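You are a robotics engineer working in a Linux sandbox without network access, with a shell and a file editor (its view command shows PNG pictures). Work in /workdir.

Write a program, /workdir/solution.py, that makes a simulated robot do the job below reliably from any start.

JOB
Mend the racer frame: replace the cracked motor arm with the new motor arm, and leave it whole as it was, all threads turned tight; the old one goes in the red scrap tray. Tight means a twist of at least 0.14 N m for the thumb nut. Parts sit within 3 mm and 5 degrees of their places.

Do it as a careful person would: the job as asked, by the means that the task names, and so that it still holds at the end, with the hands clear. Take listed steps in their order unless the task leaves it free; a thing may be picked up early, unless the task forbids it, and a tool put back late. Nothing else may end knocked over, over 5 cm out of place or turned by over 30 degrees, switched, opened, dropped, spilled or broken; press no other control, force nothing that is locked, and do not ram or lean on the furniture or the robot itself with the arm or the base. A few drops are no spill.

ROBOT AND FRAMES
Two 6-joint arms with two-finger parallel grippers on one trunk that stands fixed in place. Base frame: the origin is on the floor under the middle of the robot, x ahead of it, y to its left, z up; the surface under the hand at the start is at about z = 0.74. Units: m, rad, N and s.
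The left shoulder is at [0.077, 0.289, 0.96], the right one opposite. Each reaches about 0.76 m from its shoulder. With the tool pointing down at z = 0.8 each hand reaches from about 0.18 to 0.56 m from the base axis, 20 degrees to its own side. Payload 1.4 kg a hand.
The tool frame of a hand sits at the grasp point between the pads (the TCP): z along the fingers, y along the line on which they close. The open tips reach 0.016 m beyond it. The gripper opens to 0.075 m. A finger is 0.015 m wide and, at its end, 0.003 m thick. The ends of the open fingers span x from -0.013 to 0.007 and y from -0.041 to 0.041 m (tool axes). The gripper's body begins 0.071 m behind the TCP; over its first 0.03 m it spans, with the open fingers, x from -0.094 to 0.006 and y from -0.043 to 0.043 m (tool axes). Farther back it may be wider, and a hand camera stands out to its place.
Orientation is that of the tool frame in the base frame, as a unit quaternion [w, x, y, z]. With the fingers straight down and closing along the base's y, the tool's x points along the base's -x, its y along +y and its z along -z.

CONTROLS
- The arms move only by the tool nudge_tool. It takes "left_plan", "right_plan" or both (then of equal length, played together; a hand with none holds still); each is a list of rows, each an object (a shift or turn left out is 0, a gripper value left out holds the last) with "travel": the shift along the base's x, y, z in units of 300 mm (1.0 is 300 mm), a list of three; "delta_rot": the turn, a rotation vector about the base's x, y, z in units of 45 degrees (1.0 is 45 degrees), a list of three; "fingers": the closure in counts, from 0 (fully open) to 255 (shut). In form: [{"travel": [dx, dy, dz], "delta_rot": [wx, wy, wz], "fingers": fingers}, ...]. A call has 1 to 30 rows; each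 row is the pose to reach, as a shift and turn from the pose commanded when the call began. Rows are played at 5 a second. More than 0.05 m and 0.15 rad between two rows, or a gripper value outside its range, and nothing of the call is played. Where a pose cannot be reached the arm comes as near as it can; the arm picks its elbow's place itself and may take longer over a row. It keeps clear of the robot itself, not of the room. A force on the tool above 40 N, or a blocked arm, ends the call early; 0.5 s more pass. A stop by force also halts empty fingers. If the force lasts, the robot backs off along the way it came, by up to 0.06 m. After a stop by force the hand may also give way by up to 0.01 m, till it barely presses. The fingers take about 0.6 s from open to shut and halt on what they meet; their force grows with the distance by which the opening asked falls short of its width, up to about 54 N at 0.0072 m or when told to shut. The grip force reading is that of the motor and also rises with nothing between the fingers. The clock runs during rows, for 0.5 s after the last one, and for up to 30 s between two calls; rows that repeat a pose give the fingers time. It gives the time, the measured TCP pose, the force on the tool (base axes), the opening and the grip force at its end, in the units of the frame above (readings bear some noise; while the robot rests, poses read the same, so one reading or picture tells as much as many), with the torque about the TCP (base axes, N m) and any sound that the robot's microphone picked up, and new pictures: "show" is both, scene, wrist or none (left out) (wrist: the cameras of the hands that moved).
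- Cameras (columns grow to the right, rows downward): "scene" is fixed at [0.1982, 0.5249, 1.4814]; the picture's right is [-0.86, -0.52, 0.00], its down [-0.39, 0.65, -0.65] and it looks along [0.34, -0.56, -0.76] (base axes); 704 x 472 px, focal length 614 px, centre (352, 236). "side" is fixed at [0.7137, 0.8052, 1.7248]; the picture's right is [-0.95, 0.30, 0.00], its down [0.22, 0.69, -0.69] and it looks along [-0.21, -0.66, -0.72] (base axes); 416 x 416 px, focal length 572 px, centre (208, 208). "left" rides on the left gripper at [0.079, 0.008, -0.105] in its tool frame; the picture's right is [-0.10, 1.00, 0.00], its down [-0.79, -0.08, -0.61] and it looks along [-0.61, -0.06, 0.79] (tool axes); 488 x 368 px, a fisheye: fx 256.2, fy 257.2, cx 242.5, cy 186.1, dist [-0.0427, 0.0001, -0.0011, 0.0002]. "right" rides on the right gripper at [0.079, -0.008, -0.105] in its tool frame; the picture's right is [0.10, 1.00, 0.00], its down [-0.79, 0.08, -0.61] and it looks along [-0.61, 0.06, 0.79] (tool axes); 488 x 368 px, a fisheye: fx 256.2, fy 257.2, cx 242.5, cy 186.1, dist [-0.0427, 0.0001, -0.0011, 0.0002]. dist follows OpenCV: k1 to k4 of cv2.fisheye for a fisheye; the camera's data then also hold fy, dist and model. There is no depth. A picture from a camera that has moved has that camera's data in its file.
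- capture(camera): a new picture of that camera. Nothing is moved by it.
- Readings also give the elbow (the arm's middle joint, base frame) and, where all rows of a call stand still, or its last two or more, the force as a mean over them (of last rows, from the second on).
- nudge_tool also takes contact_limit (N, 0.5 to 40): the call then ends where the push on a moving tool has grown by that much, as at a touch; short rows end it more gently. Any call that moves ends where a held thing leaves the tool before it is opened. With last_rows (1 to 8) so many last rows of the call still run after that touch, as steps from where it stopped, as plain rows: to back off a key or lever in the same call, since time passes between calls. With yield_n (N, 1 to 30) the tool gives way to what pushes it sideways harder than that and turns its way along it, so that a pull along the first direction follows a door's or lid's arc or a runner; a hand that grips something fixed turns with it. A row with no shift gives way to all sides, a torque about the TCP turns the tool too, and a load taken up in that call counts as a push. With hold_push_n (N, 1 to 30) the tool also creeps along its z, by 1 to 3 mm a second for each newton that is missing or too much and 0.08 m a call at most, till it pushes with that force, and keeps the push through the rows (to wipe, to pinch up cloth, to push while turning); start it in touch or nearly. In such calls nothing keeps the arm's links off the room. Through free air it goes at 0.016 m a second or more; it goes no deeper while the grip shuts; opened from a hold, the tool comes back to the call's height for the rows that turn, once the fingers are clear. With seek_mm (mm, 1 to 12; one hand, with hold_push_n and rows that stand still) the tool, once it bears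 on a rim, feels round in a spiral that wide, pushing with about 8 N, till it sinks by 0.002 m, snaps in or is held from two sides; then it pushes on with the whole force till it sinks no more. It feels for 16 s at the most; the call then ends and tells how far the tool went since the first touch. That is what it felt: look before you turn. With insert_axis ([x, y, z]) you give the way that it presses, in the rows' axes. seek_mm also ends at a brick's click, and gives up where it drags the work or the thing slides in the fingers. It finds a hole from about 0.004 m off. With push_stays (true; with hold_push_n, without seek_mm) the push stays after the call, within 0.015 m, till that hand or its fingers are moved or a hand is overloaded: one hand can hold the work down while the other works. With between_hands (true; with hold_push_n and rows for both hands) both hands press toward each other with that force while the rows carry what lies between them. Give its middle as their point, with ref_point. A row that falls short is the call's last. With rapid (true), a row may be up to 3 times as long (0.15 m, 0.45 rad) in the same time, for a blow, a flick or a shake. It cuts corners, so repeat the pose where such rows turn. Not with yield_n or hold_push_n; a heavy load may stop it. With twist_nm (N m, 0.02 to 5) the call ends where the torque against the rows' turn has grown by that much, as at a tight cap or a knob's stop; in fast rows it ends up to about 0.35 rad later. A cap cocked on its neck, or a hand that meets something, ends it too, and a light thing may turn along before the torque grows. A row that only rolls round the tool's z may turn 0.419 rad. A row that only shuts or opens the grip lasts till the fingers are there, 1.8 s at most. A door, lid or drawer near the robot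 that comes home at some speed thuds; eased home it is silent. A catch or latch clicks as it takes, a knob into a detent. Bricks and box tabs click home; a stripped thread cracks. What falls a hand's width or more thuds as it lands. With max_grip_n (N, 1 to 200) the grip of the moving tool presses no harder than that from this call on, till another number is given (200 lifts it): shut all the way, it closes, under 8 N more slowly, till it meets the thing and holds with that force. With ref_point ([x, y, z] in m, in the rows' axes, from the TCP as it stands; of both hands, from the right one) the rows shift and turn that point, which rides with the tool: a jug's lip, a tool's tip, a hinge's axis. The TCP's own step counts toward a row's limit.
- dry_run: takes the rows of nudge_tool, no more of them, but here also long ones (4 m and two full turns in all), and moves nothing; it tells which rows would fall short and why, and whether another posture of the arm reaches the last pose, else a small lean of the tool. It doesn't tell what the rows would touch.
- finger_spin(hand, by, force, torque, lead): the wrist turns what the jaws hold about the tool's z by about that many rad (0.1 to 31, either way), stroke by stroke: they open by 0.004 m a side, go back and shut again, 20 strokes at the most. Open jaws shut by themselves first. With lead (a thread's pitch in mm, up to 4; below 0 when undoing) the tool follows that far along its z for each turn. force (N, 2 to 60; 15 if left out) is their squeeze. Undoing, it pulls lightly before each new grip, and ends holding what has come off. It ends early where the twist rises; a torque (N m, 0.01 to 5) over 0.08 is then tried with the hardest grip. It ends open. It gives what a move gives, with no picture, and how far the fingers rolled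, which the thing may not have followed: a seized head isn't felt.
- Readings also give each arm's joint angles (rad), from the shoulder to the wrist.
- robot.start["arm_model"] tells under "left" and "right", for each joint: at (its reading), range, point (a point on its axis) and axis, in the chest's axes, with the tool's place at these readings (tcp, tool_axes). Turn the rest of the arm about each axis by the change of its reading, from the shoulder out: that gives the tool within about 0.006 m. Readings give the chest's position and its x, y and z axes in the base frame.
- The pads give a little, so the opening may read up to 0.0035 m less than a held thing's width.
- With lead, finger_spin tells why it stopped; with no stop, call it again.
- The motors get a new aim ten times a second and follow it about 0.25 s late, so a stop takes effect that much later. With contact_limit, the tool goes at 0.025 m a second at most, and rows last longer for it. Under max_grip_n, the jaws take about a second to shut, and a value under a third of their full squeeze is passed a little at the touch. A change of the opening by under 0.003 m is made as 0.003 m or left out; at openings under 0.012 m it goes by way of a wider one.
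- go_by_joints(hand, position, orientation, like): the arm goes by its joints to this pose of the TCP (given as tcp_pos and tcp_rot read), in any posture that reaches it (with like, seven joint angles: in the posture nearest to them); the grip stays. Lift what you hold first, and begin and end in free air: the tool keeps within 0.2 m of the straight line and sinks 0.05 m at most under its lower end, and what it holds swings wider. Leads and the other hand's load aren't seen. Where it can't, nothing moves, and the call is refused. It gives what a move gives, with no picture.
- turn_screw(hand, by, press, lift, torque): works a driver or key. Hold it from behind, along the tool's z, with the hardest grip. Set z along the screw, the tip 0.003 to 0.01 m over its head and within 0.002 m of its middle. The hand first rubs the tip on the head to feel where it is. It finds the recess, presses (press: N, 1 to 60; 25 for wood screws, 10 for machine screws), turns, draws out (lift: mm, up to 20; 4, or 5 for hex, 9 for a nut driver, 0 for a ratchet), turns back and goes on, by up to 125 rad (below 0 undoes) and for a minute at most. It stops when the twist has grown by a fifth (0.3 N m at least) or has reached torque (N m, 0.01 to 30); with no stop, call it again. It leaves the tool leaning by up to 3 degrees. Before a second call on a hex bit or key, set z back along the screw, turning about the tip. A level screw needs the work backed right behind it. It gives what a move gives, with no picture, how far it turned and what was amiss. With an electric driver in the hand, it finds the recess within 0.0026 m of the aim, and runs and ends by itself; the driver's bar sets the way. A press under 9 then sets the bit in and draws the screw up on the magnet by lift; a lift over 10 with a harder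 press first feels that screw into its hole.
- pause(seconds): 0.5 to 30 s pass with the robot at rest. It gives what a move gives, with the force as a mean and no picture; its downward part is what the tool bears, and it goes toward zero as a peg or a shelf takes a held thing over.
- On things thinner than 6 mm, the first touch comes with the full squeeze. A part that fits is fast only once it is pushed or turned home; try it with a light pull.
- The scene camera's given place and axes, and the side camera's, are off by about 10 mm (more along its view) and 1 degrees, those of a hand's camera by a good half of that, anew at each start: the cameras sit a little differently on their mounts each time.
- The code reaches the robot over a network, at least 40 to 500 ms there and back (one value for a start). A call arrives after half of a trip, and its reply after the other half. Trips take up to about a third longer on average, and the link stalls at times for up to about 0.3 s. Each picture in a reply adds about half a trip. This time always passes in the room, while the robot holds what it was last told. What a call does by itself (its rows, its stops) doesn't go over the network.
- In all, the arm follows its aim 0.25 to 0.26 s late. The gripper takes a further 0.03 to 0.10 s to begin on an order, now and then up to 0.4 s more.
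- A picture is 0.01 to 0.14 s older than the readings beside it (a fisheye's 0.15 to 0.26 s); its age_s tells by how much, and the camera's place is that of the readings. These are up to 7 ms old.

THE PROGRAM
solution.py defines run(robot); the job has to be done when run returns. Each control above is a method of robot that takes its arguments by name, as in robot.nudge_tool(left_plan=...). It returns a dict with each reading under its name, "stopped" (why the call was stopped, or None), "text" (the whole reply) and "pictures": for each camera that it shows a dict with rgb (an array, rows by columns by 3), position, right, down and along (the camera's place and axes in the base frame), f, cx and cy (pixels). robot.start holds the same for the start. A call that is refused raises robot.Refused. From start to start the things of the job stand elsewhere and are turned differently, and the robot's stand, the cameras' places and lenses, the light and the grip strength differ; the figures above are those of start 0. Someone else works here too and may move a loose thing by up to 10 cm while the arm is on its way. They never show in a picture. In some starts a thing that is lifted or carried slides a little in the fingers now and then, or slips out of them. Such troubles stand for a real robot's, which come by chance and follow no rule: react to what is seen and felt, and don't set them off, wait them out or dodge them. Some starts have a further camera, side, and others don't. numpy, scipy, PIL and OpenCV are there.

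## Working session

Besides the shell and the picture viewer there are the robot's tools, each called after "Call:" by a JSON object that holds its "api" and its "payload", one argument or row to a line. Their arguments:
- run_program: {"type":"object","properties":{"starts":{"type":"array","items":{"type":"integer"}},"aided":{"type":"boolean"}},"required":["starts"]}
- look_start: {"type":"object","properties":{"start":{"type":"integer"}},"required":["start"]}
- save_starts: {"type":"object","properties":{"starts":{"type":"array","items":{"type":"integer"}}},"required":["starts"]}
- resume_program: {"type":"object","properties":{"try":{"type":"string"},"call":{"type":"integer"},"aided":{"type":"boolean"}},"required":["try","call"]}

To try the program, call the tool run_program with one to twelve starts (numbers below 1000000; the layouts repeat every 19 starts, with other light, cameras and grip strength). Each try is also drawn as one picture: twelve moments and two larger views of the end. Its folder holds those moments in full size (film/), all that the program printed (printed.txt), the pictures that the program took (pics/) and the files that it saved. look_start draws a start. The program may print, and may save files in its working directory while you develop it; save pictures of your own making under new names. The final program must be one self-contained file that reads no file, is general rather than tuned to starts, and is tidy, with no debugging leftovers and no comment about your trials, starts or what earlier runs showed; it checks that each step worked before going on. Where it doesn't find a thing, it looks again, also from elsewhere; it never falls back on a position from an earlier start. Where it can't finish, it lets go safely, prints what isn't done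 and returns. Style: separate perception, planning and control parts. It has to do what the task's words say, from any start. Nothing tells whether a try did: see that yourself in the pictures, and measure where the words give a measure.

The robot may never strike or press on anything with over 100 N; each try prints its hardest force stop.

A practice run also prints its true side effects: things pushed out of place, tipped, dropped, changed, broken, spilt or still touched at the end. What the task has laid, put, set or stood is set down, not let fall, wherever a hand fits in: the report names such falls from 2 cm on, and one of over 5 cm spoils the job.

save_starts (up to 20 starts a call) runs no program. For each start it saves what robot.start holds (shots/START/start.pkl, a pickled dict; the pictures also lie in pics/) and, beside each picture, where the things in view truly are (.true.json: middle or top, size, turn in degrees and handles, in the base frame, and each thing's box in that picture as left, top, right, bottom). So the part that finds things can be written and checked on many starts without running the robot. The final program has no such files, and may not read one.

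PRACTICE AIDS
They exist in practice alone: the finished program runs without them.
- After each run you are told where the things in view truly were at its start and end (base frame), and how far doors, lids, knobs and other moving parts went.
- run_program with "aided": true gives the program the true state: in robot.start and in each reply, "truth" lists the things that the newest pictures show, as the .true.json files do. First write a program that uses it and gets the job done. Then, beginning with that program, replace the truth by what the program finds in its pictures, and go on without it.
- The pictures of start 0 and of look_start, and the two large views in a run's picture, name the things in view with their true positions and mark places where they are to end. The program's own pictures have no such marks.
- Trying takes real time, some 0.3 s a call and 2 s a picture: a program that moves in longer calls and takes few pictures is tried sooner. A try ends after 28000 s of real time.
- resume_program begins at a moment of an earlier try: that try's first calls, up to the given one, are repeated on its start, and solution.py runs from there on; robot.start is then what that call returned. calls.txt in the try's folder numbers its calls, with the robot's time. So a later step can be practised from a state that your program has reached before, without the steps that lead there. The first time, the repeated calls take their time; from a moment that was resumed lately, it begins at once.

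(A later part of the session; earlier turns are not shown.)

```bash
cd /workdir/dev; ls; wc -l geo.py cam.py kin.py solids.py shapes.py belief.py fit.py find.py arm.py bench.py plan.py hand.py skills.py job.py; cat opt.py; python3 tq.py 021
```

```text
all.py
arm.py
belief.py
bench.py
cam.py
dbg.py
dv.py
e1.py
e2.py
e3.py
ed.py
find.py
fit.py
geo.py
hand.py
job.py
kin.py
lg.sh
load.py
looks.pkl
mk.sh
mont.py
old
old2
old3
old4
old5
old6
old7
opt.py
plan.py
shapes.py
skills.py
solids.py
sv.py
t22.py
t30.py
t31.py
t32.py
t33.py
t34.py
t35.py
t36.py
t37.py
t38.py
t39.py
t40.py
t41.py
t42.py
t43.py
t44.py
t45.py
t46.py
t47.py
t48.py
t49.py
t50.py
t51.py
t52.py
t53.py
t54.py
t55.py
t56.py
t57.py
t58.py
t59.py
t60.py
t61.py
tq.py
zp.py
zv.py
zw.py
  111 geo.py
   47 cam.py
   74 kin.py
  180 solids.py
   99 shapes.py
  133 belief.py
  104 fit.py
   66 find.py
   63 arm.py
  214 bench.py
  162 plan.py
  133 hand.py
  247 skills.py
  270 job.py
 1903 total
TRIES=5
DROPS={103:{3:(25,0,0)},108:{3:(30,-6,6),5:(None,0,0)},112:{4:(25,0,0)},106:{4:(20,0,-8),6:(None,4,3)},109:{5:(None,5,-6),7:(25,0,0)},101:{6:(None,0,0),8:(35,0,0)}}
tart101 sweep [ 10. -90. 85.] sweep [ 10. -90. 85.]
     -1 1 1 5 6 3 3 6 7 3 4 5 4 13 6 <-56> 11 12 19 31 <-97>
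     5 4 7 8 11 9 8 14 11 17 16 19 23 36 <-87>
tart102 sweep [ 10. -90. 80.] sweep [ 35. -65. 15.]
     0 5 -1 3 3 1 0 2 3 5 4 5 7 6 5 <-44> <-44> 7 6 21 33 <-87>
     3 4 4 <22> <22> 5 7 5 7 6 10 7 <-56> 6 14 8 15 12 11 14 <-135> 19 22 27 39 <-161>
tart103 sweep [ 10. -90. 80.] sweep [ 35. -70. 20.]
     -1 2 4 10 7 4 6 3 3 5 6 2 7 5 6 <-51> <-51> <-51> <-51> <-51> 10 12 19 31 <-94>
     6 8 5 7 9 6 9 6 <-83> <-83> 11 9 10 11 16 16 19 21 <-170> <-170> 27 29 15 30 34 <173>
tart105 sweep [ 10. -90. 75.] sweep [ 25. -90. 35.]
     3 6 4 2 6 8 10 20 27 36 <-111>
     5 13 8 6 0 3 5 6 6 8 9 <-106> 11 17 14 18 25 34 <-163>
tart106 sweep [ 10. -90. 90.] sweep [ 10. -90. 90.]
tart107 sweep [ 10. -90. 85.] sweep [ 15. -90. 60.]
     1 3 2 5 5 2 6 5 6 4 8 15 23 32 <-90>
     3 3 6 5 8 7 7 10 12 10 14 16 23 <-102> <-102> 17 15 12 20 23 36 <-158>
tart108 sweep [ 10. -90. 90.] sweep [ 35. -75. 35.]
tart109 sweep [ 10. -90. 90.] sweep [ 10. -90. 90.]
tart110 sweep [ 10. -90. 90.] sweep [ 10. -90. 90.]
     0 8 -1 0 9 10 15 28 34 <-89>
     11 8 9 14 14 18 22 33 <-106>
tart111 sweep [ 20. -90. 40.] sweep [ 20. -90. 40.]
     4 0 4 3 3 4 6 3 2 2 0 6 5 3 6 <-58> <-58> <-58> <-58> 8 15 18 28 34 <-107>
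tart112 sweep [ 10. -90. 90.] sweep [ 30. -70. 30.]
tart113 sweep [ 35. -90. 40.] sweep [ 35. -90. 40.]
     -1 -1 2 6 7 4 4 3 5 4 7 3 7 7 4 <-56> 10 23 25 30 41 <-106>
     4 6 7 8 4 7 9 4 8 5 7 <-113> 11 20 18 25 19 24 38 <-172>
```

```bash
cd /workdir/dev; cat job.py skills.py
```

```text
RUNNING_GRIP, HARDEST_GRIP = 22, 200
TIGHT_TWIST, LEAST_TWIST = 0.3, 0.21
ATTEMPTS = 7
TURNING_OPENING = (NUT.width + 12) * MM


def spaced(start, end, step=0.135):
    return np.linspace(start, end, max(1, math.ceil(abs(end - start) / step)) + 1)


class NutDriver:
    """Works one thumb nut with the left hand's fingers, stroke by stroke about its stud."""

    def __init__(self, handler, nut, seat):
        self.handler, self.bench, self.nut, self.seat = handler, handler.bench, nut, seat
        self.hand, self.turns, self.sweep = handler.hands["left"], 0.0, None

    def prepare(self):
        self.handler.engage(self.hand.side)
        if not self.hand.hold:
            self.sweep = self.handler.planner.sweep(self.hand.arm, self.bench.body.world @ self.seat)

    @property
    def turns_per_stroke(self):
        return (self.sweep.high - self.sweep.low) / (2 * math.pi)

    @property
    def height(self):
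        """How far the nut is seen to stand above its seat."""
        return self.nut.state[2, 3] - self.seat[2, 3]

    @property
    def heading(self):
        return yaw_of(self.hand.arm.world @ inverse(grip_pose(self.sweep.lean)))

    @property
    def on_stud(self):
        return self.bench.seated(self.nut, self.seat, THREAD_TURNS * THREAD_PITCH + 3 * MM)

    def tool(self, heading, rise=0.0):
        return flat_pose(*carry(self.nut.world, np.array(NUT.spot) * MM + (0, 0, rise)), heading) @ grip_pose(self.sweep.lean)

    def arc(self, start, end, opening, rise=0.0):
        return self.hand.rows_along([self.tool(heading, rise) for heading in spaced(start, end)[1:]], opening)

    def stroke(self, start, end, force, show="none"):
        """Shut the fingers and turn the nut from one heading to another."""
        self.hand.play([(self.hand.aim_joints, 0.0)] * 5 + self.arc(start, end, 0.0, -0.5 * MM), show, max_grip_n=force)
        if abs(self.hand.arm.opening - NUT.width * MM) > 3 * MM:
            raise Setback("the fingers did not shut on the thumb nut")
        turns = (end - start) / (2 * math.pi)
        self.turns += turns
        height = np.clip(self.height + turns * THREAD_PITCH, 0, THREAD_TURNS * THREAD_PITCH)
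        self.nut.state = raised(self.nut.state, height - self.height)
        self.nut.loosen(spread((0.05, 0.05, 0.3), 0))
        self.bench.body.loosen(flat_spread(0.5, 0.5))

    def swing_back(self, end):
        """Open the fingers and turn them back for the next stroke."""
        self.hand.play([(self.hand.aim_joints, TURNING_OPENING)] * 2 + self.arc(self.heading, end, TURNING_OPENING))
        self.handler.check(self.hand, self.nut)
        self.handler.align(self.hand, self.nut, partial(self.tool, end),
                           lambda: offsets(self.hand.arm.world, self.tool(end), [(0, 0, 0.016)]), 2 * MM, 2.2 * MM, 4)

    def comes_off(self, heading):
        """Try whether the gripped nut lifts off its stud. If it does, the hand holds it."""
        height, free = self.height, False
        try:
            self.handler.take_hold(self.hand, Hold(self.hand.arm, self.nut, heading - yaw_of(self.nut.world), self.sweep.lean))
            self.bench.observe(self.hand.side)
            free = self.handler.draw_out(self.hand, 3.5 * MM)
        finally:
            if not free:
                self.leave_on_stud(height)
        return free

    def leave_on_stud(self, height):
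        self.hand.hold = None
        self.nut.put(raised(self.seat, height), spread(0.2, 0), self.bench.body)

    def unscrew(self):
        """Turn the nut off its stud; the hand holds it afterwards."""
        self.prepare()
        low = self.sweep.low
        self.handler.close_in(self.hand, self.nut, partial(self.tool, low))
        for _ in range(math.ceil(2 * THREAD_TURNS / self.turns_per_stroke)):
            if abs(self.height / THREAD_PITCH - self.turns) > 1.3:
                self.turns = self.height / THREAD_PITCH
            safe = THREAD_TURNS - self.turns_per_stroke / 2 - self.turns
            share = safe / math.ceil(safe / self.turns_per_stroke) if safe > 0.02 else self.turns_per_stroke
            high = low + share * 2 * math.pi
            self.stroke(low, high, HARDEST_GRIP if self.turns < 1 else GRIP_FORCE, "none" if safe > 0.02 else "wrist")
            if safe <= 0.02 and self.comes_off(high):
                return
            self.swing_back(low)
        raise Setback("the thumb nut does not come off")

    def catch_thread(self, reach):
        """Rub the held nut over its stud and turn it. It has taken the thread if it stays in line against a sideways push."""
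        hand, body = self.hand, self.bench.body
        seats = [self.seat @ flat_pose(0, 0, THREAD_TURNS * THREAD_PITCH, heading - hand.hold.heading - yaw_of(body.world))
                 for heading in spaced(self.sweep.high - 5 * DEG, self.sweep.low)]
        self.handler.offer(hand, seats[0])

        def tool(seat, along, aside, up):
            return hand.bringing(body.world @ seat @ flat_pose(0, 0, up, hand.hold.heading)
                                 @ flat_pose(along, aside, 0, -hand.hold.heading))

        rub = [tool(seats[0], share * reach, 0, -3 * MM) for share in (0, 0.5, 1, 1, 0.5, 0, -0.5, -1, -1, -0.5)]
        push = [tool(seats[-1], 0, 4 * MM, 0)] * 2
        hand.play(hand.rows_along(rub + [tool(seat, 0, 0, -3 * MM) for seat in seats] + push))
        body.loosen(flat_spread(0.5, 0.5))
        self.handler.check(hand, body)
        _, aside, up = (inverse(body.world @ seats[-1] @ flat_pose(0, 0, 0, hand.hold.heading)) @ self.nut.world)[:3, 3]
        return abs(aside) < 1.2 * MM and up < 2 * MM

    def start_on_thread(self):
        """Fetch the nut, and leave it on the top of its thread with the fingers ready for a stroke."""
        hand = self.handler.fetch(self.nut, leans=[self.sweep.lean], sides=[self.hand.side])
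        for reach in np.array([3, 4, 5, 6]) * MM:
            across, up = offsets(self.nut.world, self.bench.body.world @ self.seat, self.nut.holes())
            touching = across < 5 * MM and up < THREAD_TURNS * THREAD_PITCH + 3 * MM
            if (touching and not self.handler.draw_out(hand, 3.5 * MM)) or self.catch_thread(reach):
                self.turns = THREAD_TURNS - self.turns_per_stroke
                self.leave_on_stud(self.turns * THREAD_PITCH)
                hand.open(TURNING_OPENING)
                return self.swing_back(self.sweep.high)
        raise Setback("the thumb nut does not take to its thread")

    def run_down(self):
        for _ in range(math.ceil(1.5 * THREAD_TURNS / self.turns_per_stroke)):
            if self.height < 0.3 * MM or (self.turns < self.turns_per_stroke and self.height < 1 * MM):
                return
            if self.height > (self.turns + 1.5) * THREAD_PITCH:
                break
            self.stroke(self.sweep.high, self.sweep.low, RUNNING_GRIP)
            self.swing_back(self.sweep.high)
        raise Setback("the thumb nut does not run down its thread")

    def tighten(self):
        """Turn in short steps until the wrist feels the nut tight, or the fingers slip at a twist that is enough."""
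        hand, headings = self.hand, spaced(self.sweep.high, self.sweep.low, 12 * DEG)
        hard_steps = 0
        for _ in range(math.ceil(2.5 / self.turns_per_stroke)):
            hand.shut(HARDEST_GRIP)
            for start, end in zip(headings, headings[1:]):
                rows = self.arc(start, end, 0.0)
                hand.play(rows + rows[-1:], "none")
                twist = hand.reply[hand.side + "_torque"][2]
                hard_steps += twist > LEAST_TWIST
                if twist > TIGHT_TWIST or hard_steps > 4:
                    self.turns = 0.0
                    hand.open(opening_for(self.nut))
                    return
            self.swing_back(self.sweep.high)
        raise Setback("the thumb nut does not get tight")

    def screw_on(self):
        self.prepare()
        if self.on_stud:
            self.handler.close_in(self.hand, self.nut, partial(self.tool, self.sweep.high))
        else:
            self.start_on_thread()
        self.run_down()
        self.tighten()
        self.hand.glide(raised(self.hand.arm.world, 0.025), 0.006)
        self.handler.check(self.hand, self.nut)


class Repair:
    """The job's steps. Each may be begun again after a setback, and takes up where things stand."""

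    def __init__(self, robot):
        self.handler = Handler(robot)
        self.bench, self.cracked, self.seat = self.handler.bench, None, None
        self.drivers = [NutDriver(self.handler, nut, seat) for nut, seat in zip(self.bench.nuts, NUT_SEATS)]

    def steps(self):
        return [("finding the racer and its cracked arm", self.survey),
                *(("taking a thumb nut off", partial(self.remove_nut, driver)) for driver in self.drivers),
                ("taking the clamp plate off", partial(self.handler.put_aside, self.bench.plate)),
                ("putting the cracked arm in the scrap tray", self.scrap_cracked),
                ("fitting the new arm", lambda: self.fit(self.bench.spare, self.seat)),
                ("putting the clamp plate back", lambda: self.fit(self.bench.plate, PLATE_SEAT)),
                *(("screwing a thumb nut on", driver.screw_on) for driver in self.drivers)]

    def survey(self):
        """Find the racer and its cracked arm, from further viewpoints if need be, and roughly the new arm and the tray."""
        bench, names = self.bench, [*self.bench.fixed_cameras, "left"]
        for lookout in LOOKOUTS:
            if any(bench.find_racer(name) for name in names):
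                for name in names:
                    bench.register(name)
                self.cracked = bench.find_cracked()
            if self.cracked:
                break
            self.handler.look_at(lookout, LOOKOUT_HEIGHT)
            self.handler.refresh()
        else:
            raise Setback("the racer and its cracked arm are nowhere to be seen")
        self.seat = ARM_SEATS[bench.fitted.index(self.cracked)]
        for part in (bench.spare, bench.tray):
            score, frame = max((bench.search(name, part) for name in bench.fixed_cameras), key=lambda found: found[0])
            part.put(frame, flat_spread(5, 5))
            part.placed = score > 0.35

    def remove_nut(self, driver):
        if driver.on_stud:
            driver.unscrew()
        self.handler.put_aside(driver.nut)

    def scrap_cracked(self):
        handler, tray = self.handler, self.bench.tray
        for part in (tray, self.cracked):
            if not part.placed:
                handler.seek(part)
        if not self.cracked.parent and self.bench.in_tray(self.cracked):
            return
        places = [flat_pose(0, 0, TRAY_FLOOR, yaw * DEG) @ flat_pose(-70 * MM, 0, 0) for yaw in (0, 180, 15, -15, 195, 165)]
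        hand = handler.fetch(self.cracked, [tray.world @ place for place in places], sides=("right", "left"))
        rates = [min(0.1, handler.planner.rate(hand.hold, [tray.world @ place])) for place in places]
        if max(rates) < 0:
            handler.park(hand)
            raise Setback("the scrap tray is out of this hand's reach")
        handler.set_down(hand, lambda: tray.world @ places[np.argmax(rates)], tray)
        if not self.bench.in_tray(self.cracked):
            raise Setback("the cracked motor arm does not lie in the scrap tray")

    def fit(self, part, seat):
        body = self.bench.body
        if self.bench.seated(part, seat, 1.5 * MM):
            return
        hand = self.handler.fetch(part, [body.world @ seat], FITTING_LEANS)
        for _ in range(5):
            across, up = self.handler.offer(hand, seat)
            if across < 2 * MM and up < HOME:
                return self.handler.let_go(hand, seat, body)
        self.handler.park(hand)
        raise Setback(f"the {part.kind.name} did not go home")

    def withdraw(self):
        """Set down whatever a hand still holds, and move both hands clear."""
        if self.handler.holder():
            self.handler.park(self.handler.holder())
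        for hand in self.handler.hands.values():
            self.handler.rest(hand)


def attempt(robot, name, step):
    """Begin a step again and again until it has worked. Gives whether it has."""
    for _ in range(ATTEMPTS):
        try:
            step()
            return True
        except (Setback, robot.Refused) as trouble:
            print(f"Setback while {name}: {trouble}.")
    return False


def run(robot):
    repair = Repair(robot)
    steps = repair.steps()
    while steps and attempt(robot, *steps[0]):
        steps.pop(0)
    left = [name for name, _ in steps]
    if not attempt(robot, "clearing the hands", repair.withdraw):
        left.append("clearing the hands")
    print("Not done: " + "; ".join(left) + "." if left else "The racer is mended.")


GRIP_FORCE = 40
HOME = 2.8 * MM
REST_PLACES = {"left": (0.26, 0.37), "right": (0.26, -0.37)}
LOOKOUTS = [(0.40, 0.12), (0.36, 0.36), (0.29, 0.18), (0.40, -0.15), (0.31, -0.3)]
LOOKOUT_HEIGHT = TABLE_HEIGHT + 0.16


class Handler:
    """Finds parts, picks them up, and sets them down or fits them, under the eye of the hand's camera."""

    def __init__(self, robot):
        self.robot, self.bench = robot, Bench(robot.start)
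        self.planner = Planner(self.bench)
        self.hands = {side: Hand(robot, self.bench, side) for side in self.bench.arms}

    def refresh(self):
        for name in self.bench.fixed_cameras:
            self.bench.views[name] = View(self.robot.capture(camera=name)["pictures"][name])

    def rest(self, hand):
        if not hand.resting:
            hand.travel(pose((*REST_PLACES[hand.side], LOOKOUT_HEIGHT)) @ grip_pose(LEANS[0]))
            hand.resting = True

    def engage(self, side):
        """The hand of this side, with the other one out of its way."""
        for hand in self.hands.values():
            if hand.side != side:
                self.rest(hand)
        return self.hands[side]

    def holder(self):
        return next((hand for hand in self.hands.values() if hand.hold), None)

    def look_at(self, spot, height, target=None):
        """Bring a hand's camera over a spot. Gives the hand, and whether the target shows where it is expected."""
        hand = self.holder() or self.engage("left" if spot[1] > -0.03 else "right")
        hand.travel(self.planner.viewpoint(hand.arm, spot, height))
        return hand, self.bench.observe(hand.side, target)

    def map_room(self, part):
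        """Tell the planner where the table is bare, or bears nothing but this part."""
        self.refresh()
        self.planner.room = self.bench.room(self.bench.views, part)

    def seek_on_racer(self, part):
        """Look for a part that has fallen on the racer, and make sure of it from close by."""
        hand, _ = self.look_at(self.bench.jig.world[:2, 3], TRAVEL_HEIGHT + 0.04)
        return self.bench.see_fallen(hand.side, part) and self.look_at(part.spot(), TRAVEL_HEIGHT, part)[1]

    def seek_on_table(self, part, lookout, last, rejected):
        """Look for a part from one lookout and with the fixed cameras, and make sure of it from close by."""
        bench = self.bench
        hand, _ = self.look_at(lookout, LOOKOUT_HEIGHT)
        self.refresh()
        score, frame = max((bench.search(name, part, rejected) for name in [hand.side, *bench.fixed_cameras]),
                           key=lambda found: found[0] - np.linalg.norm(found[1][:2, 3] - last))
        if score < 0.25:
            return False
        rejected.append(carry(frame, np.array(part.kind.spot) * MM)[:2])
        hand, _ = self.look_at(rejected[-1], TRAVEL_HEIGHT)
        return bench.pinpoint(hand.side, part, frame)

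    def seek(self, part):
        """Find a part: where it was last, then on the racer and from one lookout after another."""
        bench, last, rejected = self.bench, part.spot()[:2], []
        if part.parent is bench.body and self.look_at(last, TRAVEL_HEIGHT, part)[1]:
            return
        lookouts = [last, *sorted(LOOKOUTS, key=lambda spot: np.linalg.norm(spot - last))]
        searches = [partial(self.seek_on_table, part, lookout, last, rejected) for lookout in lookouts]
        if part is not bench.tray:
            searches.insert(0 if np.abs(last - bench.jig.world[:2, 3]).max() < 0.1 else 1, partial(self.seek_on_racer, part))
        for search in searches:
            part.lose()
            if search():
                return
        part.lose()
        raise Setback(f"the {part.kind.name} is nowhere to be seen")

    def check(self, hand, target):
        """Measure a thing in the hand's newest picture or a second one; if it has left its place, find it and start over."""
        if self.bench.observe(hand.side, target):
            return
        hand.wait()
        if self.bench.observe(hand.side, target):
            return
        if target is self.bench.body:
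            self.bench.register(hand.side)
            raise Setback("the racer was not where it was expected")
        self.seek(target)
        raise Setback(f"the {target.kind.name} was not where it was expected")

    def align(self, hand, target, goal, gaps, sideways, vertical, tries=12):
        """Correct the tool toward goal() until gaps() are within tolerance, or it bears on something."""
        for _ in range(tries):
            across, up = gaps()
            if up > -vertical and (hand.pressing or (across < sideways and up < vertical)):
                return
            hand.steer(goal())
            self.check(hand, target)

    def close_in(self, hand, part, tool):
        """Bring the open fingers down around a part, to the tool pose that tool() gives."""
        def gaps(height):
            return offsets(hand.arm.world, raised(tool(), height), [(x, 0, 0.016) for x in (-0.02, 0.02)])

        clear = (part.kind.height - part.kind.spot[2] + 10) * MM
        hand.travel(tool(), opening_for(part))
        self.check(hand, part)
        hand.glide(raised(tool(), clear))
        self.check(hand, part)
        self.align(hand, part, lambda: raised(tool(), clear), partial(gaps, clear), 2.5 * MM, 6 * MM)
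        hand.glide(tool(), 0.005)
        self.check(hand, part)
        self.align(hand, part, tool, partial(gaps, 0), (1.5 if part.parent else 3.5) * MM, 1.3 * MM)
        across, up = gaps(0)
        if across > (3.5 if part.parent else 6) * MM or abs(up) > (4 if hand.pressing else 2.5) * MM:
            self.planner.failed_tools.append(tool())
            raise Setback(f"the fingers did not get around the {part.kind.name}")

    def take_hold(self, hand, hold):
        """Note that the shut fingers hold a part: centred between them and square to their pads."""
        part, forced = hold.part, [1, 3, 5]
        if abs(hand.arm.opening - part.kind.width * MM) > 3 * MM:
            raise Setback(f"the fingers did not shut on the {part.kind.name}")
        part.attach(hand.arm)
        part.loosen(spread((0.7, 20, 0.5), (10, 1, 20)), hold.frame)
        slip = twist_between(np.eye(4), grip_pose(hold.lean) @ part.state @ hold.frame, np.zeros(3))
        slope = self.bench.belief.rows(part, adjoint(inverse(hold.frame)))
        self.bench.belief.impose(slope[forced], -slip[forced], (0.3 * MM, 0.7 * DEG, 0.5 * DEG))
        hand.hold = hold

    def draw_out(self, hand, rise):
        """Raise the held part off the racer in small steps. If the racer comes along, set it back and give False."""
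        bench = self.bench
        start, bottom = inverse(bench.body.world) @ hand.arm.world, bench.height_on_racer(hand.hold.part)
        for _ in range(16):
            risen = hand.arm.world[2, 3] - (bench.body.world @ start)[2, 3]
            hand.steer(raised(bench.body.world @ start, max(risen, 0) + 4 * MM))
            bench.body.loosen(flat_spread(0.4, 0.4))
            height, lift = bench.parting(hand.side)
            if lift > 2 * MM:
                break
            if lift < 1 * MM:
                bench.observe(hand.side)
            if height > bottom + rise:
                return True
        hand.glide(raised(bench.body.world @ start, -1 * MM), 0.002)
        bench.body.loosen(flat_spread(0.7, 0.7))
        return False

    def pick(self, hold):
        hand, part = self.engage(hold.arm.side), hold.part
        self.close_in(hand, part, lambda: part.world @ hold.tool)
        seat = part.state if part.parent is self.bench.body else None
        hand.shut(GRIP_FORCE)
        self.take_hold(hand, hold)
        self.bench.observe(hand.side)
        if seat is not None and not self.draw_out(hand, (part.kind.depth + 1) * MM):
            self.let_go(hand, seat, self.bench.body)
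            raise Setback(f"the {part.kind.name} clings to the racer")
        hand.glide(raised(hand.arm.world, 15 * MM), 0.005)
        self.bench.observe(hand.side)
        return hand

    def fetch(self, part, goals=(), leans=LEANS, sides=("left", "right")):
        """Get a part into a hand so that it can be put at one of the goals, if need be by way of a better place."""
        if self.holder():
            return self.holder()
        if not part.placed:
            self.seek(part)
        self.map_room(part)
        arms = [self.bench.arms[side] for side in sides]
        hold = self.planner.hold(part, arms, part.world, goals, leans)
        if hold:
            return self.pick(hold)
        hold = self.planner.hold(part, self.bench.arms.values(), part.world)
        if not hold:
            raise Setback(f"the {part.kind.name} cannot be reached")
        self.park(self.pick(hold), lambda frame: self.planner.hold(part, arms, frame, goals, leans))
        return self.fetch(part, goals, leans, sides)

    def let_go(self, hand, frame, parent=None):
        """Open the fingers and rise. The part is then expected at a pose in the room, or in its parent."""
        part = hand.hold.part
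        hand.open(opening_for(part))
        part.put(frame, flat_spread(3, 3) if parent is None else flat_spread(0.7, 0.7), parent)
        hand.glide(raised(hand.arm.world, (part.kind.height + 12) * MM), 0.006)
        self.check(hand, part)

    def set_down(self, hand, place, target=None):
        """Set the held part down on a level surface, at the pose that place() gives."""
        part = hand.hold.part
        hand.travel(hand.bringing(place()))
        self.check(hand, target)
        for height in (12 * MM, -7 * MM, -15 * MM):
            hand.glide(hand.bringing(raised(place(), height)), 0.01 if height > 0 else 0.004)
            self.check(hand, target)
            if height < 0 and offsets(part.world, raised(place(), height), part.holes())[1] > 3.5 * MM:
                break
        surface = place()[2, 3]
        if part.spot()[2] - part.kind.spot[2] * MM > surface + 9 * MM:
            raise Setback(f"the {part.kind.name} does not come down")
        part.bear_on(self.bench.table, surface - TABLE_HEIGHT, np.array([part.kind.spot[0] * MM, 0, 0]), 1 * MM)
        self.let_go(hand, levelled(part.world, surface))

    def park(self, hand, acceptable=lambda frame: True):
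        """Set the held part down on a bare spot of the table."""
        self.map_room(hand.hold.part)
        frame = self.planner.parking(hand.hold, acceptable)
        if frame is None:
            raise Setback(f"there is no room to set the {hand.hold.part.kind.name} down")
        self.set_down(hand, lambda: frame)

    def put_aside(self, part):
        if not part.placed:
            self.seek(part)
        if part.parent:
            self.park(self.fetch(part))

    def offer(self, hand, seat):
        """Line the held part up over a seat on the racer, and lower it as far as it goes. Gives what is left of the way."""
        part, body = hand.hold.part, self.bench.body
        poised = (part.kind.depth + 3) * MM

        def tool(height):
            return hand.bringing(raised(body.world @ seat, height))

        def gaps(height):
            return offsets(part.world, raised(body.world @ seat, height), part.holes())

        if gaps(0)[0] > 10 * MM:
            hand.travel(tool(0))
            self.check(hand, body)
        for height, step in ((poised + 8 * MM, 0.008), (poised, 0.003)):
            hand.glide(tool(height), step)
            self.check(hand, body)
        self.align(hand, body, partial(tool, poised), partial(gaps, poised), 0.65 * MM, 2.2 * MM)
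        stalls, lowest = 0, gaps(0)[1]
        while stalls < (1 if lowest < HOME else 4) and lowest > -0.5 * MM:
            hand.steer(tool(lowest - 3 * MM))
            self.check(hand, body)
            up = gaps(0)[1]
            stalls, lowest = 0 if up < lowest - 0.6 * MM else stalls + 1, min(up, lowest)
        return gaps(0)
```

```bash
cd /workdir/dev; cat bench.py plan.py
```

```text
class Bench:
    """What is known about the things on the table, and the ways to measure them in pictures."""

    def __init__(self, start):
        belief = self.belief = Belief()
        self.arms = {side: Arm(belief, start, side) for side in ("left", "right")}
        self.views = {name: View(picture) for name, picture in start["pictures"].items()}
        self.fixed_cameras = [name for name in self.views if name not in self.arms]
        self.cameras = {name: self.arms[name].camera if name in self.arms else
                        Body(belief, frame=view.reported, covariance=spread((9, 9, 17), 1.2)) for name, view in self.views.items()}
        self.tables = {name: table_look(view, view.reported) for name, view in self.views.items()}
        self.table = Body(belief, TABLE_SHAPE, flat_pose(0, 0, TABLE_HEIGHT))
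        self.jig, self.body = Body(belief, JIG_SHAPE), Body(belief, BODY_SHAPE)
        self.fitted = [Part(belief, ARM) for _ in ARM_SEATS]
        self.nuts = [Part(belief, NUT) for _ in NUT_SEATS]
        self.plate, self.spare, self.tray = Part(belief, PLATE), Part(belief, ARM), Part(belief, TRAY)
        self.parts = [*self.fitted, *self.nuts, self.plate, self.spare, self.tray]
        for arm in self.arms.values():
            self.calibrate(arm)

    def calibrate(self, arm):
        """Measure how a hand's camera sits on its mount, from the fingers' outline."""
        view, camera = self.views[arm.side], arm.camera
        arm.fingers.shape = finger_shapes(arm.opening, True)
        backdrop = Body(self.belief, BACKDROP_SHAPE, np.eye(4), camera)
        sighting = Sighting(view, camera, [arm.fingers], [backdrop])
        outline, frames = sighting.outline(), sighting.frames([arm.fingers])
        span = np.arange(-16, 16.1) * MM
        shifts = np.stack(np.meshgrid(span, span, span[::2] * 2.25), -1).reshape(-1, 3)
        support = outline.support(view.project(outline.seen(frames)[:, None] - shifts)).mean(0)
        change = np.zeros(len(self.belief.doubt))
        change[camera.span][:3] = shifts[(support - 0.003 * ((shifts / MM / MOUNT_ERRORS) ** 2).sum(1)).argmax()]
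        sighting.fit(change, (4, 3, 2.5, 1.5, 1.5))

    @property
    def things(self):
        return [thing for thing in (self.table, self.jig, self.body, *self.parts) if thing.placed]

    @property
    def racer(self):
        return [self.body, self.jig, *(part for part in self.parts if part.parent is self.body)]

    def load_of(self, name):
        """The part in the hand that carries this camera, if there is one."""
        return next((part for part in self.parts if name in self.arms and part.parent is self.arms[name]), None)

    def covers(self, name):
        if name not in self.arms:
            return []
        self.arms[name].fingers.shape = finger_shapes(self.arms[name].opening)
        return [self.arms[name].fingers]

    def overhead(self, name):
        load = [self.load_of(name)] if self.load_of(name) else []
        return Overhead(self.views[name], self.cameras[name].world, self.tables[name], self.covers(name) + load)

    def sighting(self, name, group):
        return Sighting(self.views[name], self.cameras[name], group, self.things + self.covers(name))

    def find_racer(self, name):
        """Search a picture for the whole racer. Gives whether it was found."""
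        score, frame = self.overhead(name).locate(RACER_MARKS, WORK_AREA, np.arange(-90, 90, 5) * DEG)
        self.jig.put(frame, flat_spread(40, 6))
        self.body.put(np.eye(4), flat_spread(0.5, 0.4), self.jig)
        for part, seat in zip(self.fitted, ARM_SEATS):
            part.put(seat, flat_spread(0.4, 0.5), self.body)
        self.plate.put(PLATE_SEAT, flat_spread(0.4, 0.3), self.body)
        for nut, seat in zip(self.nuts, NUT_SEATS):
            nut.put(seat, spread(0.2, 0), self.body)
        return self.register(name)

    def register(self, name):
        """Bring a picture in line with the racer, which may show well away from where it is expected."""
        centre, camera = self.jig.world, self.cameras[name]
        marks = {look: spots for look, spots in RACER_MARKS.items() if look != "green" or self.plate.parent is self.body}
        _, frame = self.overhead(name).locate(marks, centre[:2, 3] + [[-0.11], [0.11]], yaw_of(centre) + np.arange(-15, 16, 3) * DEG)
        twist = twist_between(np.eye(4), inverse(centre) @ frame, np.zeros(3))
        change = self.belief.explain(self.jig.slope_against(camera), twist, spread(1, 1))
        return self.sighting(name, self.racer).confirm([change], WIDE, 60)

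    def find_cracked(self):
        """The fitted arm that bears the red tape, or None if no picture shows it clearly."""
        scores = np.zeros(len(self.fitted))
        for name in self.views:
            overhead = self.overhead(name)
            for k, part in enumerate(self.fitted):
                x, y, z = carry(part.world, (79 * MM, 0, 6 * MM))
                scores[k] = max(scores[k], overhead.layer("red", [x - CELL, x, x + CELL], [y - CELL, y, y + CELL], z - TABLE_HEIGHT, 0).mean())
        if scores.max() < 0.5 or np.sort(scores)[-2] > 0.25:
            return None
        cracked = self.fitted[scores.argmax()]
        cracked.kind, cracked.shape = CRACKED, CRACKED.shape
        return cracked

    def see_racer(self, name, target=None):
        """Measure the racer and what sits on it. Gives whether it shows, with the target in its place."""
        for part in self.racer[2:]:
            if part.kind is not NUT:
                part.jostle(0.1, 0.2)
        self.body.loosen(flat_spread(0.1, 0.1))
        sighting = self.sighting(name, self.racer)
        return sighting.confirm(least=60) and not (target in self.racer[2:] and sighting.misses(target))

    def see_load(self, name):
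        """Measure how the part in a hand sits: as before, or slid along the pads if that fits clearly better."""
        load, before = self.load_of(name), self.belief.remember()
        pads = inverse(load.state) @ pose((0, 0, 8 * MM))
        steady, slid = self.sighting(name, [load]), self.sighting(name, [load])
        load.loosen(spread(0.05, 0.1), pads)
        steady.confirm()
        unmoved = self.belief.remember()
        self.belief.recall(before)
        load.loosen(spread((3, 0.5, 3), (1, 6, 1)), pads)
        if not (slid.confirm(least=steady.agreeing.sum() + 8) and slid.share > max(0.65, steady.share + 0.12)):
            self.belief.recall(unmoved)

    def observe(self, name, target=None):
        """Update the estimate from a camera's newest picture. Gives whether the target shows where it is expected."""
        if self.load_of(name):
            self.see_load(name)
        racer_seen = self.see_racer(name, target)
        if target is None or target in self.racer:
            return target is None or racer_seen
        target.jostle(0.7, 1)
        return self.sighting(name, [target]).confirm()

    def height_on_racer(self, part):
        return carry(inverse(self.body.world) @ part.world, part.holes().mean(0))[2]

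    def parting(self, name):
        """What a picture shows while a hand lifts a part off the racer: its height on the racer, and the racer's over the jig."""
        memory, part = self.belief.remember(), self.load_of(name)
        under = carry(inverse(self.body.world) @ part.world, part.holes().mean(0))
        self.body.loosen(spread((0.7, 0.7, 2.5), (1.5, 1.5, 0.7)))
        for arm in self.fitted:
            if arm.parent is self.body:
                arm.loosen(spread(0.2, (1, 4, 0.3)), pose(arm.holes().mean(0)))
        seen = self.see_racer(name)
        height, lift = self.height_on_racer(part), carry(self.body.state, under)[2] - under[2] if seen else math.inf
        self.belief.recall(memory)
        return height, lift

    def search(self, name, part, rejected=(), area=WORK_AREA, height=0):
        """Search a picture for a part on the table, or so many millimetres over it. Gives how well it fits, and a rough pose."""
        taken = [*rejected, *(other.spot()[:2] for other in self.parts if other.placed and other is not part
                              and other.kind.holes == part.kind.holes and other.kind is not TRAY)]
        yaws = np.arange(0, 360 / part.kind.symmetry, 5) * DEG if part.kind.symmetry else [0.0]
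        marks = {look: [(x, y, z + height) for x, y, z in spots] for look, spots in part.kind.marks.items()
                 if look != "table" or not height}

        def allowed(spots, yaw):
            spots = spots + carry(flat_pose(0, 0, 0, yaw), np.array(part.kind.spot) * MM)[:2]
            return np.all([np.linalg.norm(spots - spot, axis=-1) > 15 * MM for spot in taken], axis=0)

        score, frame = self.overhead(name).locate(marks, area, yaws, allowed)
        if part.kind.symmetry == 2 and abs(wrap(yaw_of(frame) - yaw_of(part.world))) > 90 * DEG:
            frame = frame @ flat_pose(0, 0, 0, math.pi)
        return score, raised(frame, height * MM)

    def pinpoint(self, name, part, rough):
        """Measure a part that a close picture should show near a rough pose. Gives whether it is there."""
        _, frame = self.search(name, part, area=rough[:2, 3] + [[-0.035], [0.035]])
        part.put(frame, flat_spread(4, 5))
        if part is not self.tray:
            part.state = raised(frame, TRAY_FLOOR * self.in_tray(part) + JIG_FLOOR * part.within(self.jig, JIG_OUTSIDE))
        part.placed = self.observe(name, part)
        return part.placed

    def landings(self, name, part):
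        """Rough poses on the racer in which a picture may show a fallen part, with their doubt; the likeliest first."""
        if part.kind is NUT:
            for seat in NUT_SEATS:
                if not any(nut is not part and self.seated(nut, seat, 10 * MM) for nut in self.nuts):
                    yield raised(seat, THREAD_TURNS * THREAD_PITCH), spread((0.4, 0.4, 1), 0)
        for height in (8, 22, 36):
            score, frame = self.search(name, part, area=self.jig.world[:2, 3] + [[-0.13], [0.13]], height=height)
            for roll in (0, -20, 20) if part.kind is PLATE else (0,):
                if score > 0.2:
                    yield inverse(self.body.world) @ frame @ pose(rotation=turn((roll * DEG, 0, 0))), spread((4, 4, 6), (6, 6, 4))

    def see_fallen(self, name, part):
        """Search a picture for a part that lies askew on the racer or its jig. Gives whether it was found."""
        memory, best, best_worth = self.belief.remember(), None, 0
        for frame, doubt in list(self.landings(name, part)):
            part.put(frame, spread(0, 0), self.body)
            part.loosen(doubt, pose(np.array(part.kind.spot) * MM))
            sighting = self.sighting(name, [part])
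            if sighting.confirm(reaches=WIDE, least=30) and sighting.share > 0.68 and sighting.worth > 1.1 * best_worth:
                best, best_worth = self.belief.remember(), sighting.worth
            self.belief.recall(memory)
        self.belief.recall(best or memory)
        part.parent, part.placed = self.body if best else None, bool(best)
        return part.placed

    def in_tray(self, part):
        return part.placed and self.tray.placed and part.within(self.tray, TRAY_INSIDE)

    def seated(self, part, seat, leeway):
        """Whether a part sits on the racer, in line with a seat and no more than the leeway above it."""
        across, up = offsets(part.state, seat, part.holes())
        return part.parent is self.body and across < 2.5 * MM and up < leeway

    def room(self, names, ignored):
        """For each cell of the work area, the distance to what isn't bare table."""
        xs, ys = (np.arange(low, high, CELL) for low, high in WORK_AREA.T)
        bare = np.max([self.overhead(name).layer("table", xs, ys, 0, 0) for name in names], axis=0)
        bare = np.pad(cv2.medianBlur(bare, 3)[1:-1, 1:-1] > 0.5, 1).astype(np.uint8)
        for part in self.parts:
            if part.placed and part is not ignored:
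                for i, j in np.round((part.spine()[:, :2] - WORK_AREA[0]) / CELL).astype(int):
                    cv2.circle(bare, (int(j), int(i)), 3, 0, -1)
        return cv2.distanceTransform(bare, cv2.DIST_L2, 5) * CELL


TOOL_DOWN = np.diag([-1.0, 1.0, -1.0])
LEANS, FITTING_LEANS = np.array([10, 0, 20, -10, 30]) * DEG, np.array([10, 0, 20, 30]) * DEG
FINGER_GAP = 9 * MM
JOINT_MARGIN = 0.08
LOW_OBSTACLES = 0.045
# The robot keeps its hands in front of its trunk, and in front of or above its plinth.
TRUNK_FRONT, PLINTH_FRONT, PLINTH_TOP = 0.13, 0.18, TABLE_HEIGHT + 0.11
# The hand's camera, and the corners of that and of the gripper's body, in the tool's frame.
HAND_EYE = np.array([79, 0, -105]) * MM
HAND_CORNERS = np.vstack([np.array([(x, side * y, -71) for x, y in ((-94, 43), (-44, 43), (6, 62)) for side in (-1, 0, 1)]) * MM,
                          HAND_EYE + np.array([(x, y, z) for x in (-20, 20) for y in (-28, 0, 28) for z in (-20, 20)]) * MM])


def grip_pose(lean):
    """The tool's pose in a level frame at its fingertips; it leans so that the tips point away from the camera."""
    axes = turn((0, -lean, 0)) @ TOOL_DOWN
    position = -axes @ (-0.5 * MM, 0, 10 * MM)
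    position[2] = (16 * math.cos(lean) + 5.5 * abs(math.sin(lean))) * MM
    return pose(position, axes)


def opening_for(part):
    return part.kind.width * MM + 2 * FINGER_GAP


@dataclass
class Hold:
    """How an arm takes a part: the fingers' heading in the part's frame, and their lean."""

    arm: Arm
    part: Part
    heading: float
    lean: float

    @property
    def frame(self):
        return flat_pose(*np.array(self.part.kind.spot) * MM, self.heading)

    @property
    def tool(self):
        return self.frame @ grip_pose(self.lean)

    def low_points(self, height=0.0):
        """Points of the hand and of its camera's line of sight that come close to the table, in the part's frame."""
        sight = np.linspace(self.frame[:3, 3], carry(self.tool, HAND_EYE), 8)[3:]
        points = np.vstack([carry(self.tool, HAND_CORNERS), sight])
        return points[points[:, 2] + height < LOW_OBSTACLES]


@dataclass
class Sweep:
    """The headings between which a leaning hand can turn about a stud."""

    lean: float
    low: float
    high: float


class Planner:
    """Chooses holds, strokes and parking places that the arms reach without touching anything else."""

    def __init__(self, bench):
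        self.bench, self.room, self.used_places, self.failed_tools = bench, None, [], []

    @staticmethod
    def ease(arm, tool, rise=0.015):
        """How far the joints stay from their limits at a tool pose and a little above it; negative if out of reach."""
        joints, reached = arm.joints_for(tool)
        xs, _, zs = carry(arm.chain.tool_at(joints), HAND_CORNERS).T
        if not reached or (xs < np.where(zs < PLINTH_TOP, PLINTH_FRONT, TRUNK_FRONT)).any():
            return -1.0
        above, reached = arm.joints_for(raised(tool, rise), joints)
        return min(map(arm.chain.margin, (joints, above))) - JOINT_MARGIN if reached else -1.0

    def clearance(self, points):
        """How far points lie from what isn't bare table, seen from above."""
        cells = np.round((points[..., :2] - WORK_AREA[0]) / CELL).astype(int)
        return self.room[tuple(np.moveaxis(np.clip(cells, 0, np.array(self.room.shape) - 1), -1, 0))]

    def fits(self, tool, part):
        """Whether the open hand stays clear of all things but the part."""
        rings = np.array([finger_rings(opening_for(part), side, 0) for side in (-1, 1)])
        fingers = np.vstack([(rings[:, :-1] + share * np.diff(rings, axis=1)).reshape(-1, 3) for share in (0, 0.25, 0.5, 0.75)])
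        points = carry(tool, np.vstack([fingers, HAND_CORNERS]))
        for thing in self.bench.things:
            if thing is not part and thing is not self.bench.table:
                local = carry(inverse(thing.world), points)
                if any((local @ solid.planes[:, :3].T + solid.planes[:, 3]).max(1).min() < -1 * MM for solid in thing.shape):
                    return False
        return points[len(fingers):, 2].min() > TABLE_HEIGHT + 10 * MM

    def rate(self, hold, frames):
        """How well a hold serves with its part at the best of some poses; negative if it doesn't."""
        rated = sorted(((self.ease(hold.arm, frame @ hold.tool), k) for k, frame in enumerate(frames)), reverse=True)
        return next((ease for ease, k in rated if ease > 0 and self.fits(frames[k] @ hold.tool, hold.part)), -1.0)

    def failures(self, tool):
        """How often the fingers have failed to get to a pose like this one."""
        twists = [twist_between(tool, failed, tool[:3, 3]) for failed in self.failed_tools]
        return sum(np.linalg.norm(twist[:3]) < 0.02 and np.linalg.norm(twist[3:]) < 25 * DEG for twist in twists)

    def hold(self, part, arms, frame, goals=(), leans=LEANS):
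        """The best hold for a part at a pose that also serves at one of the goals, or None."""
        headings = (0, math.pi) if part.kind.symmetry else np.arange(-180, 180, 20) * DEG
        if part.kind is ARM and len(goals):
            headings = [math.pi]  # its holes then lie ahead of the fingers, where the camera shows them well
        for arm in arms:
            best, best_worth = None, -math.inf
            for hold in (Hold(arm, part, heading, lean) for lean in leans for heading in headings):
                ease = self.rate(hold, [frame])
                if ease > 0 and len(goals):
                    ease = min(ease, self.rate(hold, goals))
                crowded = self.clearance(carry(frame, hold.low_points(frame[2, 3] - TABLE_HEIGHT))) < 0.012
                failures = self.failures(frame @ hold.tool)
                worth = (min(ease, 0.25) - 0.1 * crowded.sum() - 0.3 * failures - 0.2 * abs(hold.lean - LEANS[0])
                         - 0.02 * abs(wrap(yaw_of(frame) + hold.heading)))
                if ease > 0 and worth > best_worth and not (len(goals) and failures > 1):
                    best, best_worth = hold, worth
            if best:
                return best
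        return None

    def viewpoint(self, arm, spot, height):
        """A tool pose from which the hand's camera looks at a spot of the table."""
        x, y = spot[:2] - arm.chain.points[0, :2]
        tools = [flat_pose(spot[0], spot[1], height, math.atan2(y, x)) @ grip_pose(lean * DEG) for lean in (20, 10, 0, -10)]
        return next((tool for tool in tools if self.ease(arm, tool, 0) > 0), tools[0 if math.hypot(x, y) > 0.35 else -1])

    def sweep(self, arm, seat):
        """The longest stroke about a stud, with no more lean than it takes."""
        headings = np.arange(-90, 91, 5) * DEG
        best = Sweep(0.0, 0.0, 0.0)
        for lean in np.arange(10, 36, 5) * DEG:
            tools = [flat_pose(*carry(seat, (0, 0, 7 * MM)), heading) @ grip_pose(lean) for heading in headings]
            steps = np.diff(np.r_[0, [self.ease(arm, tool, 0.006) > 0 for tool in tools], 0])
            for first, end in zip(np.flatnonzero(steps > 0), np.flatnonzero(steps < 0)):
                if headings[end - 1] - headings[first] > best.high - best.low + 12 * DEG:
                    best = Sweep(lean, headings[first], headings[end - 1])
        return best

    def parking(self, hold, acceptable):
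        """A pose on bare table, near the racer and not used before, at which a held part can be set down; or None."""
        spots = np.stack(np.meshgrid(*(np.arange(low, high, 4 * CELL) for low, high in WORK_AREA.T)), -1).reshape(-1, 2)
        spots = spots[np.linalg.norm(spots - hold.arm.chain.points[0, :2], axis=1) < 0.48]
        for used in self.used_places:
            spots = spots[np.linalg.norm(spots - used, axis=1) > 0.02]
        options = []
        for heading in np.arange(-90, 91, 30) * DEG:
            spine, low = (spots[:, None] + carry(flat_pose(0, 0, 0, heading - hold.heading), points)[:, :2]
                          for points in (hold.part.along(hold.part.kind.spine), hold.low_points()))
            free = self.clearance(spine).min(1) * (self.clearance(low) > 0.012).all(1)
            away = np.linalg.norm(spine.mean(1) - self.bench.jig.world[:2, 3], axis=1)
            costs = away - 4 * np.minimum(free, 0.055) + 0.03 * abs(heading)
            options += [(cost, *spot, heading) for cost, spot in zip(costs[free > 0.036], spots[free > 0.036])]
        for _, x, y, heading in sorted(options):
            frame = flat_pose(x, y, TABLE_HEIGHT, heading - hold.heading)
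            if self.rate(hold, [frame]) > 0.12 and acceptable(frame):
                self.used_places.append((x, y))
                return frame
        return None
```

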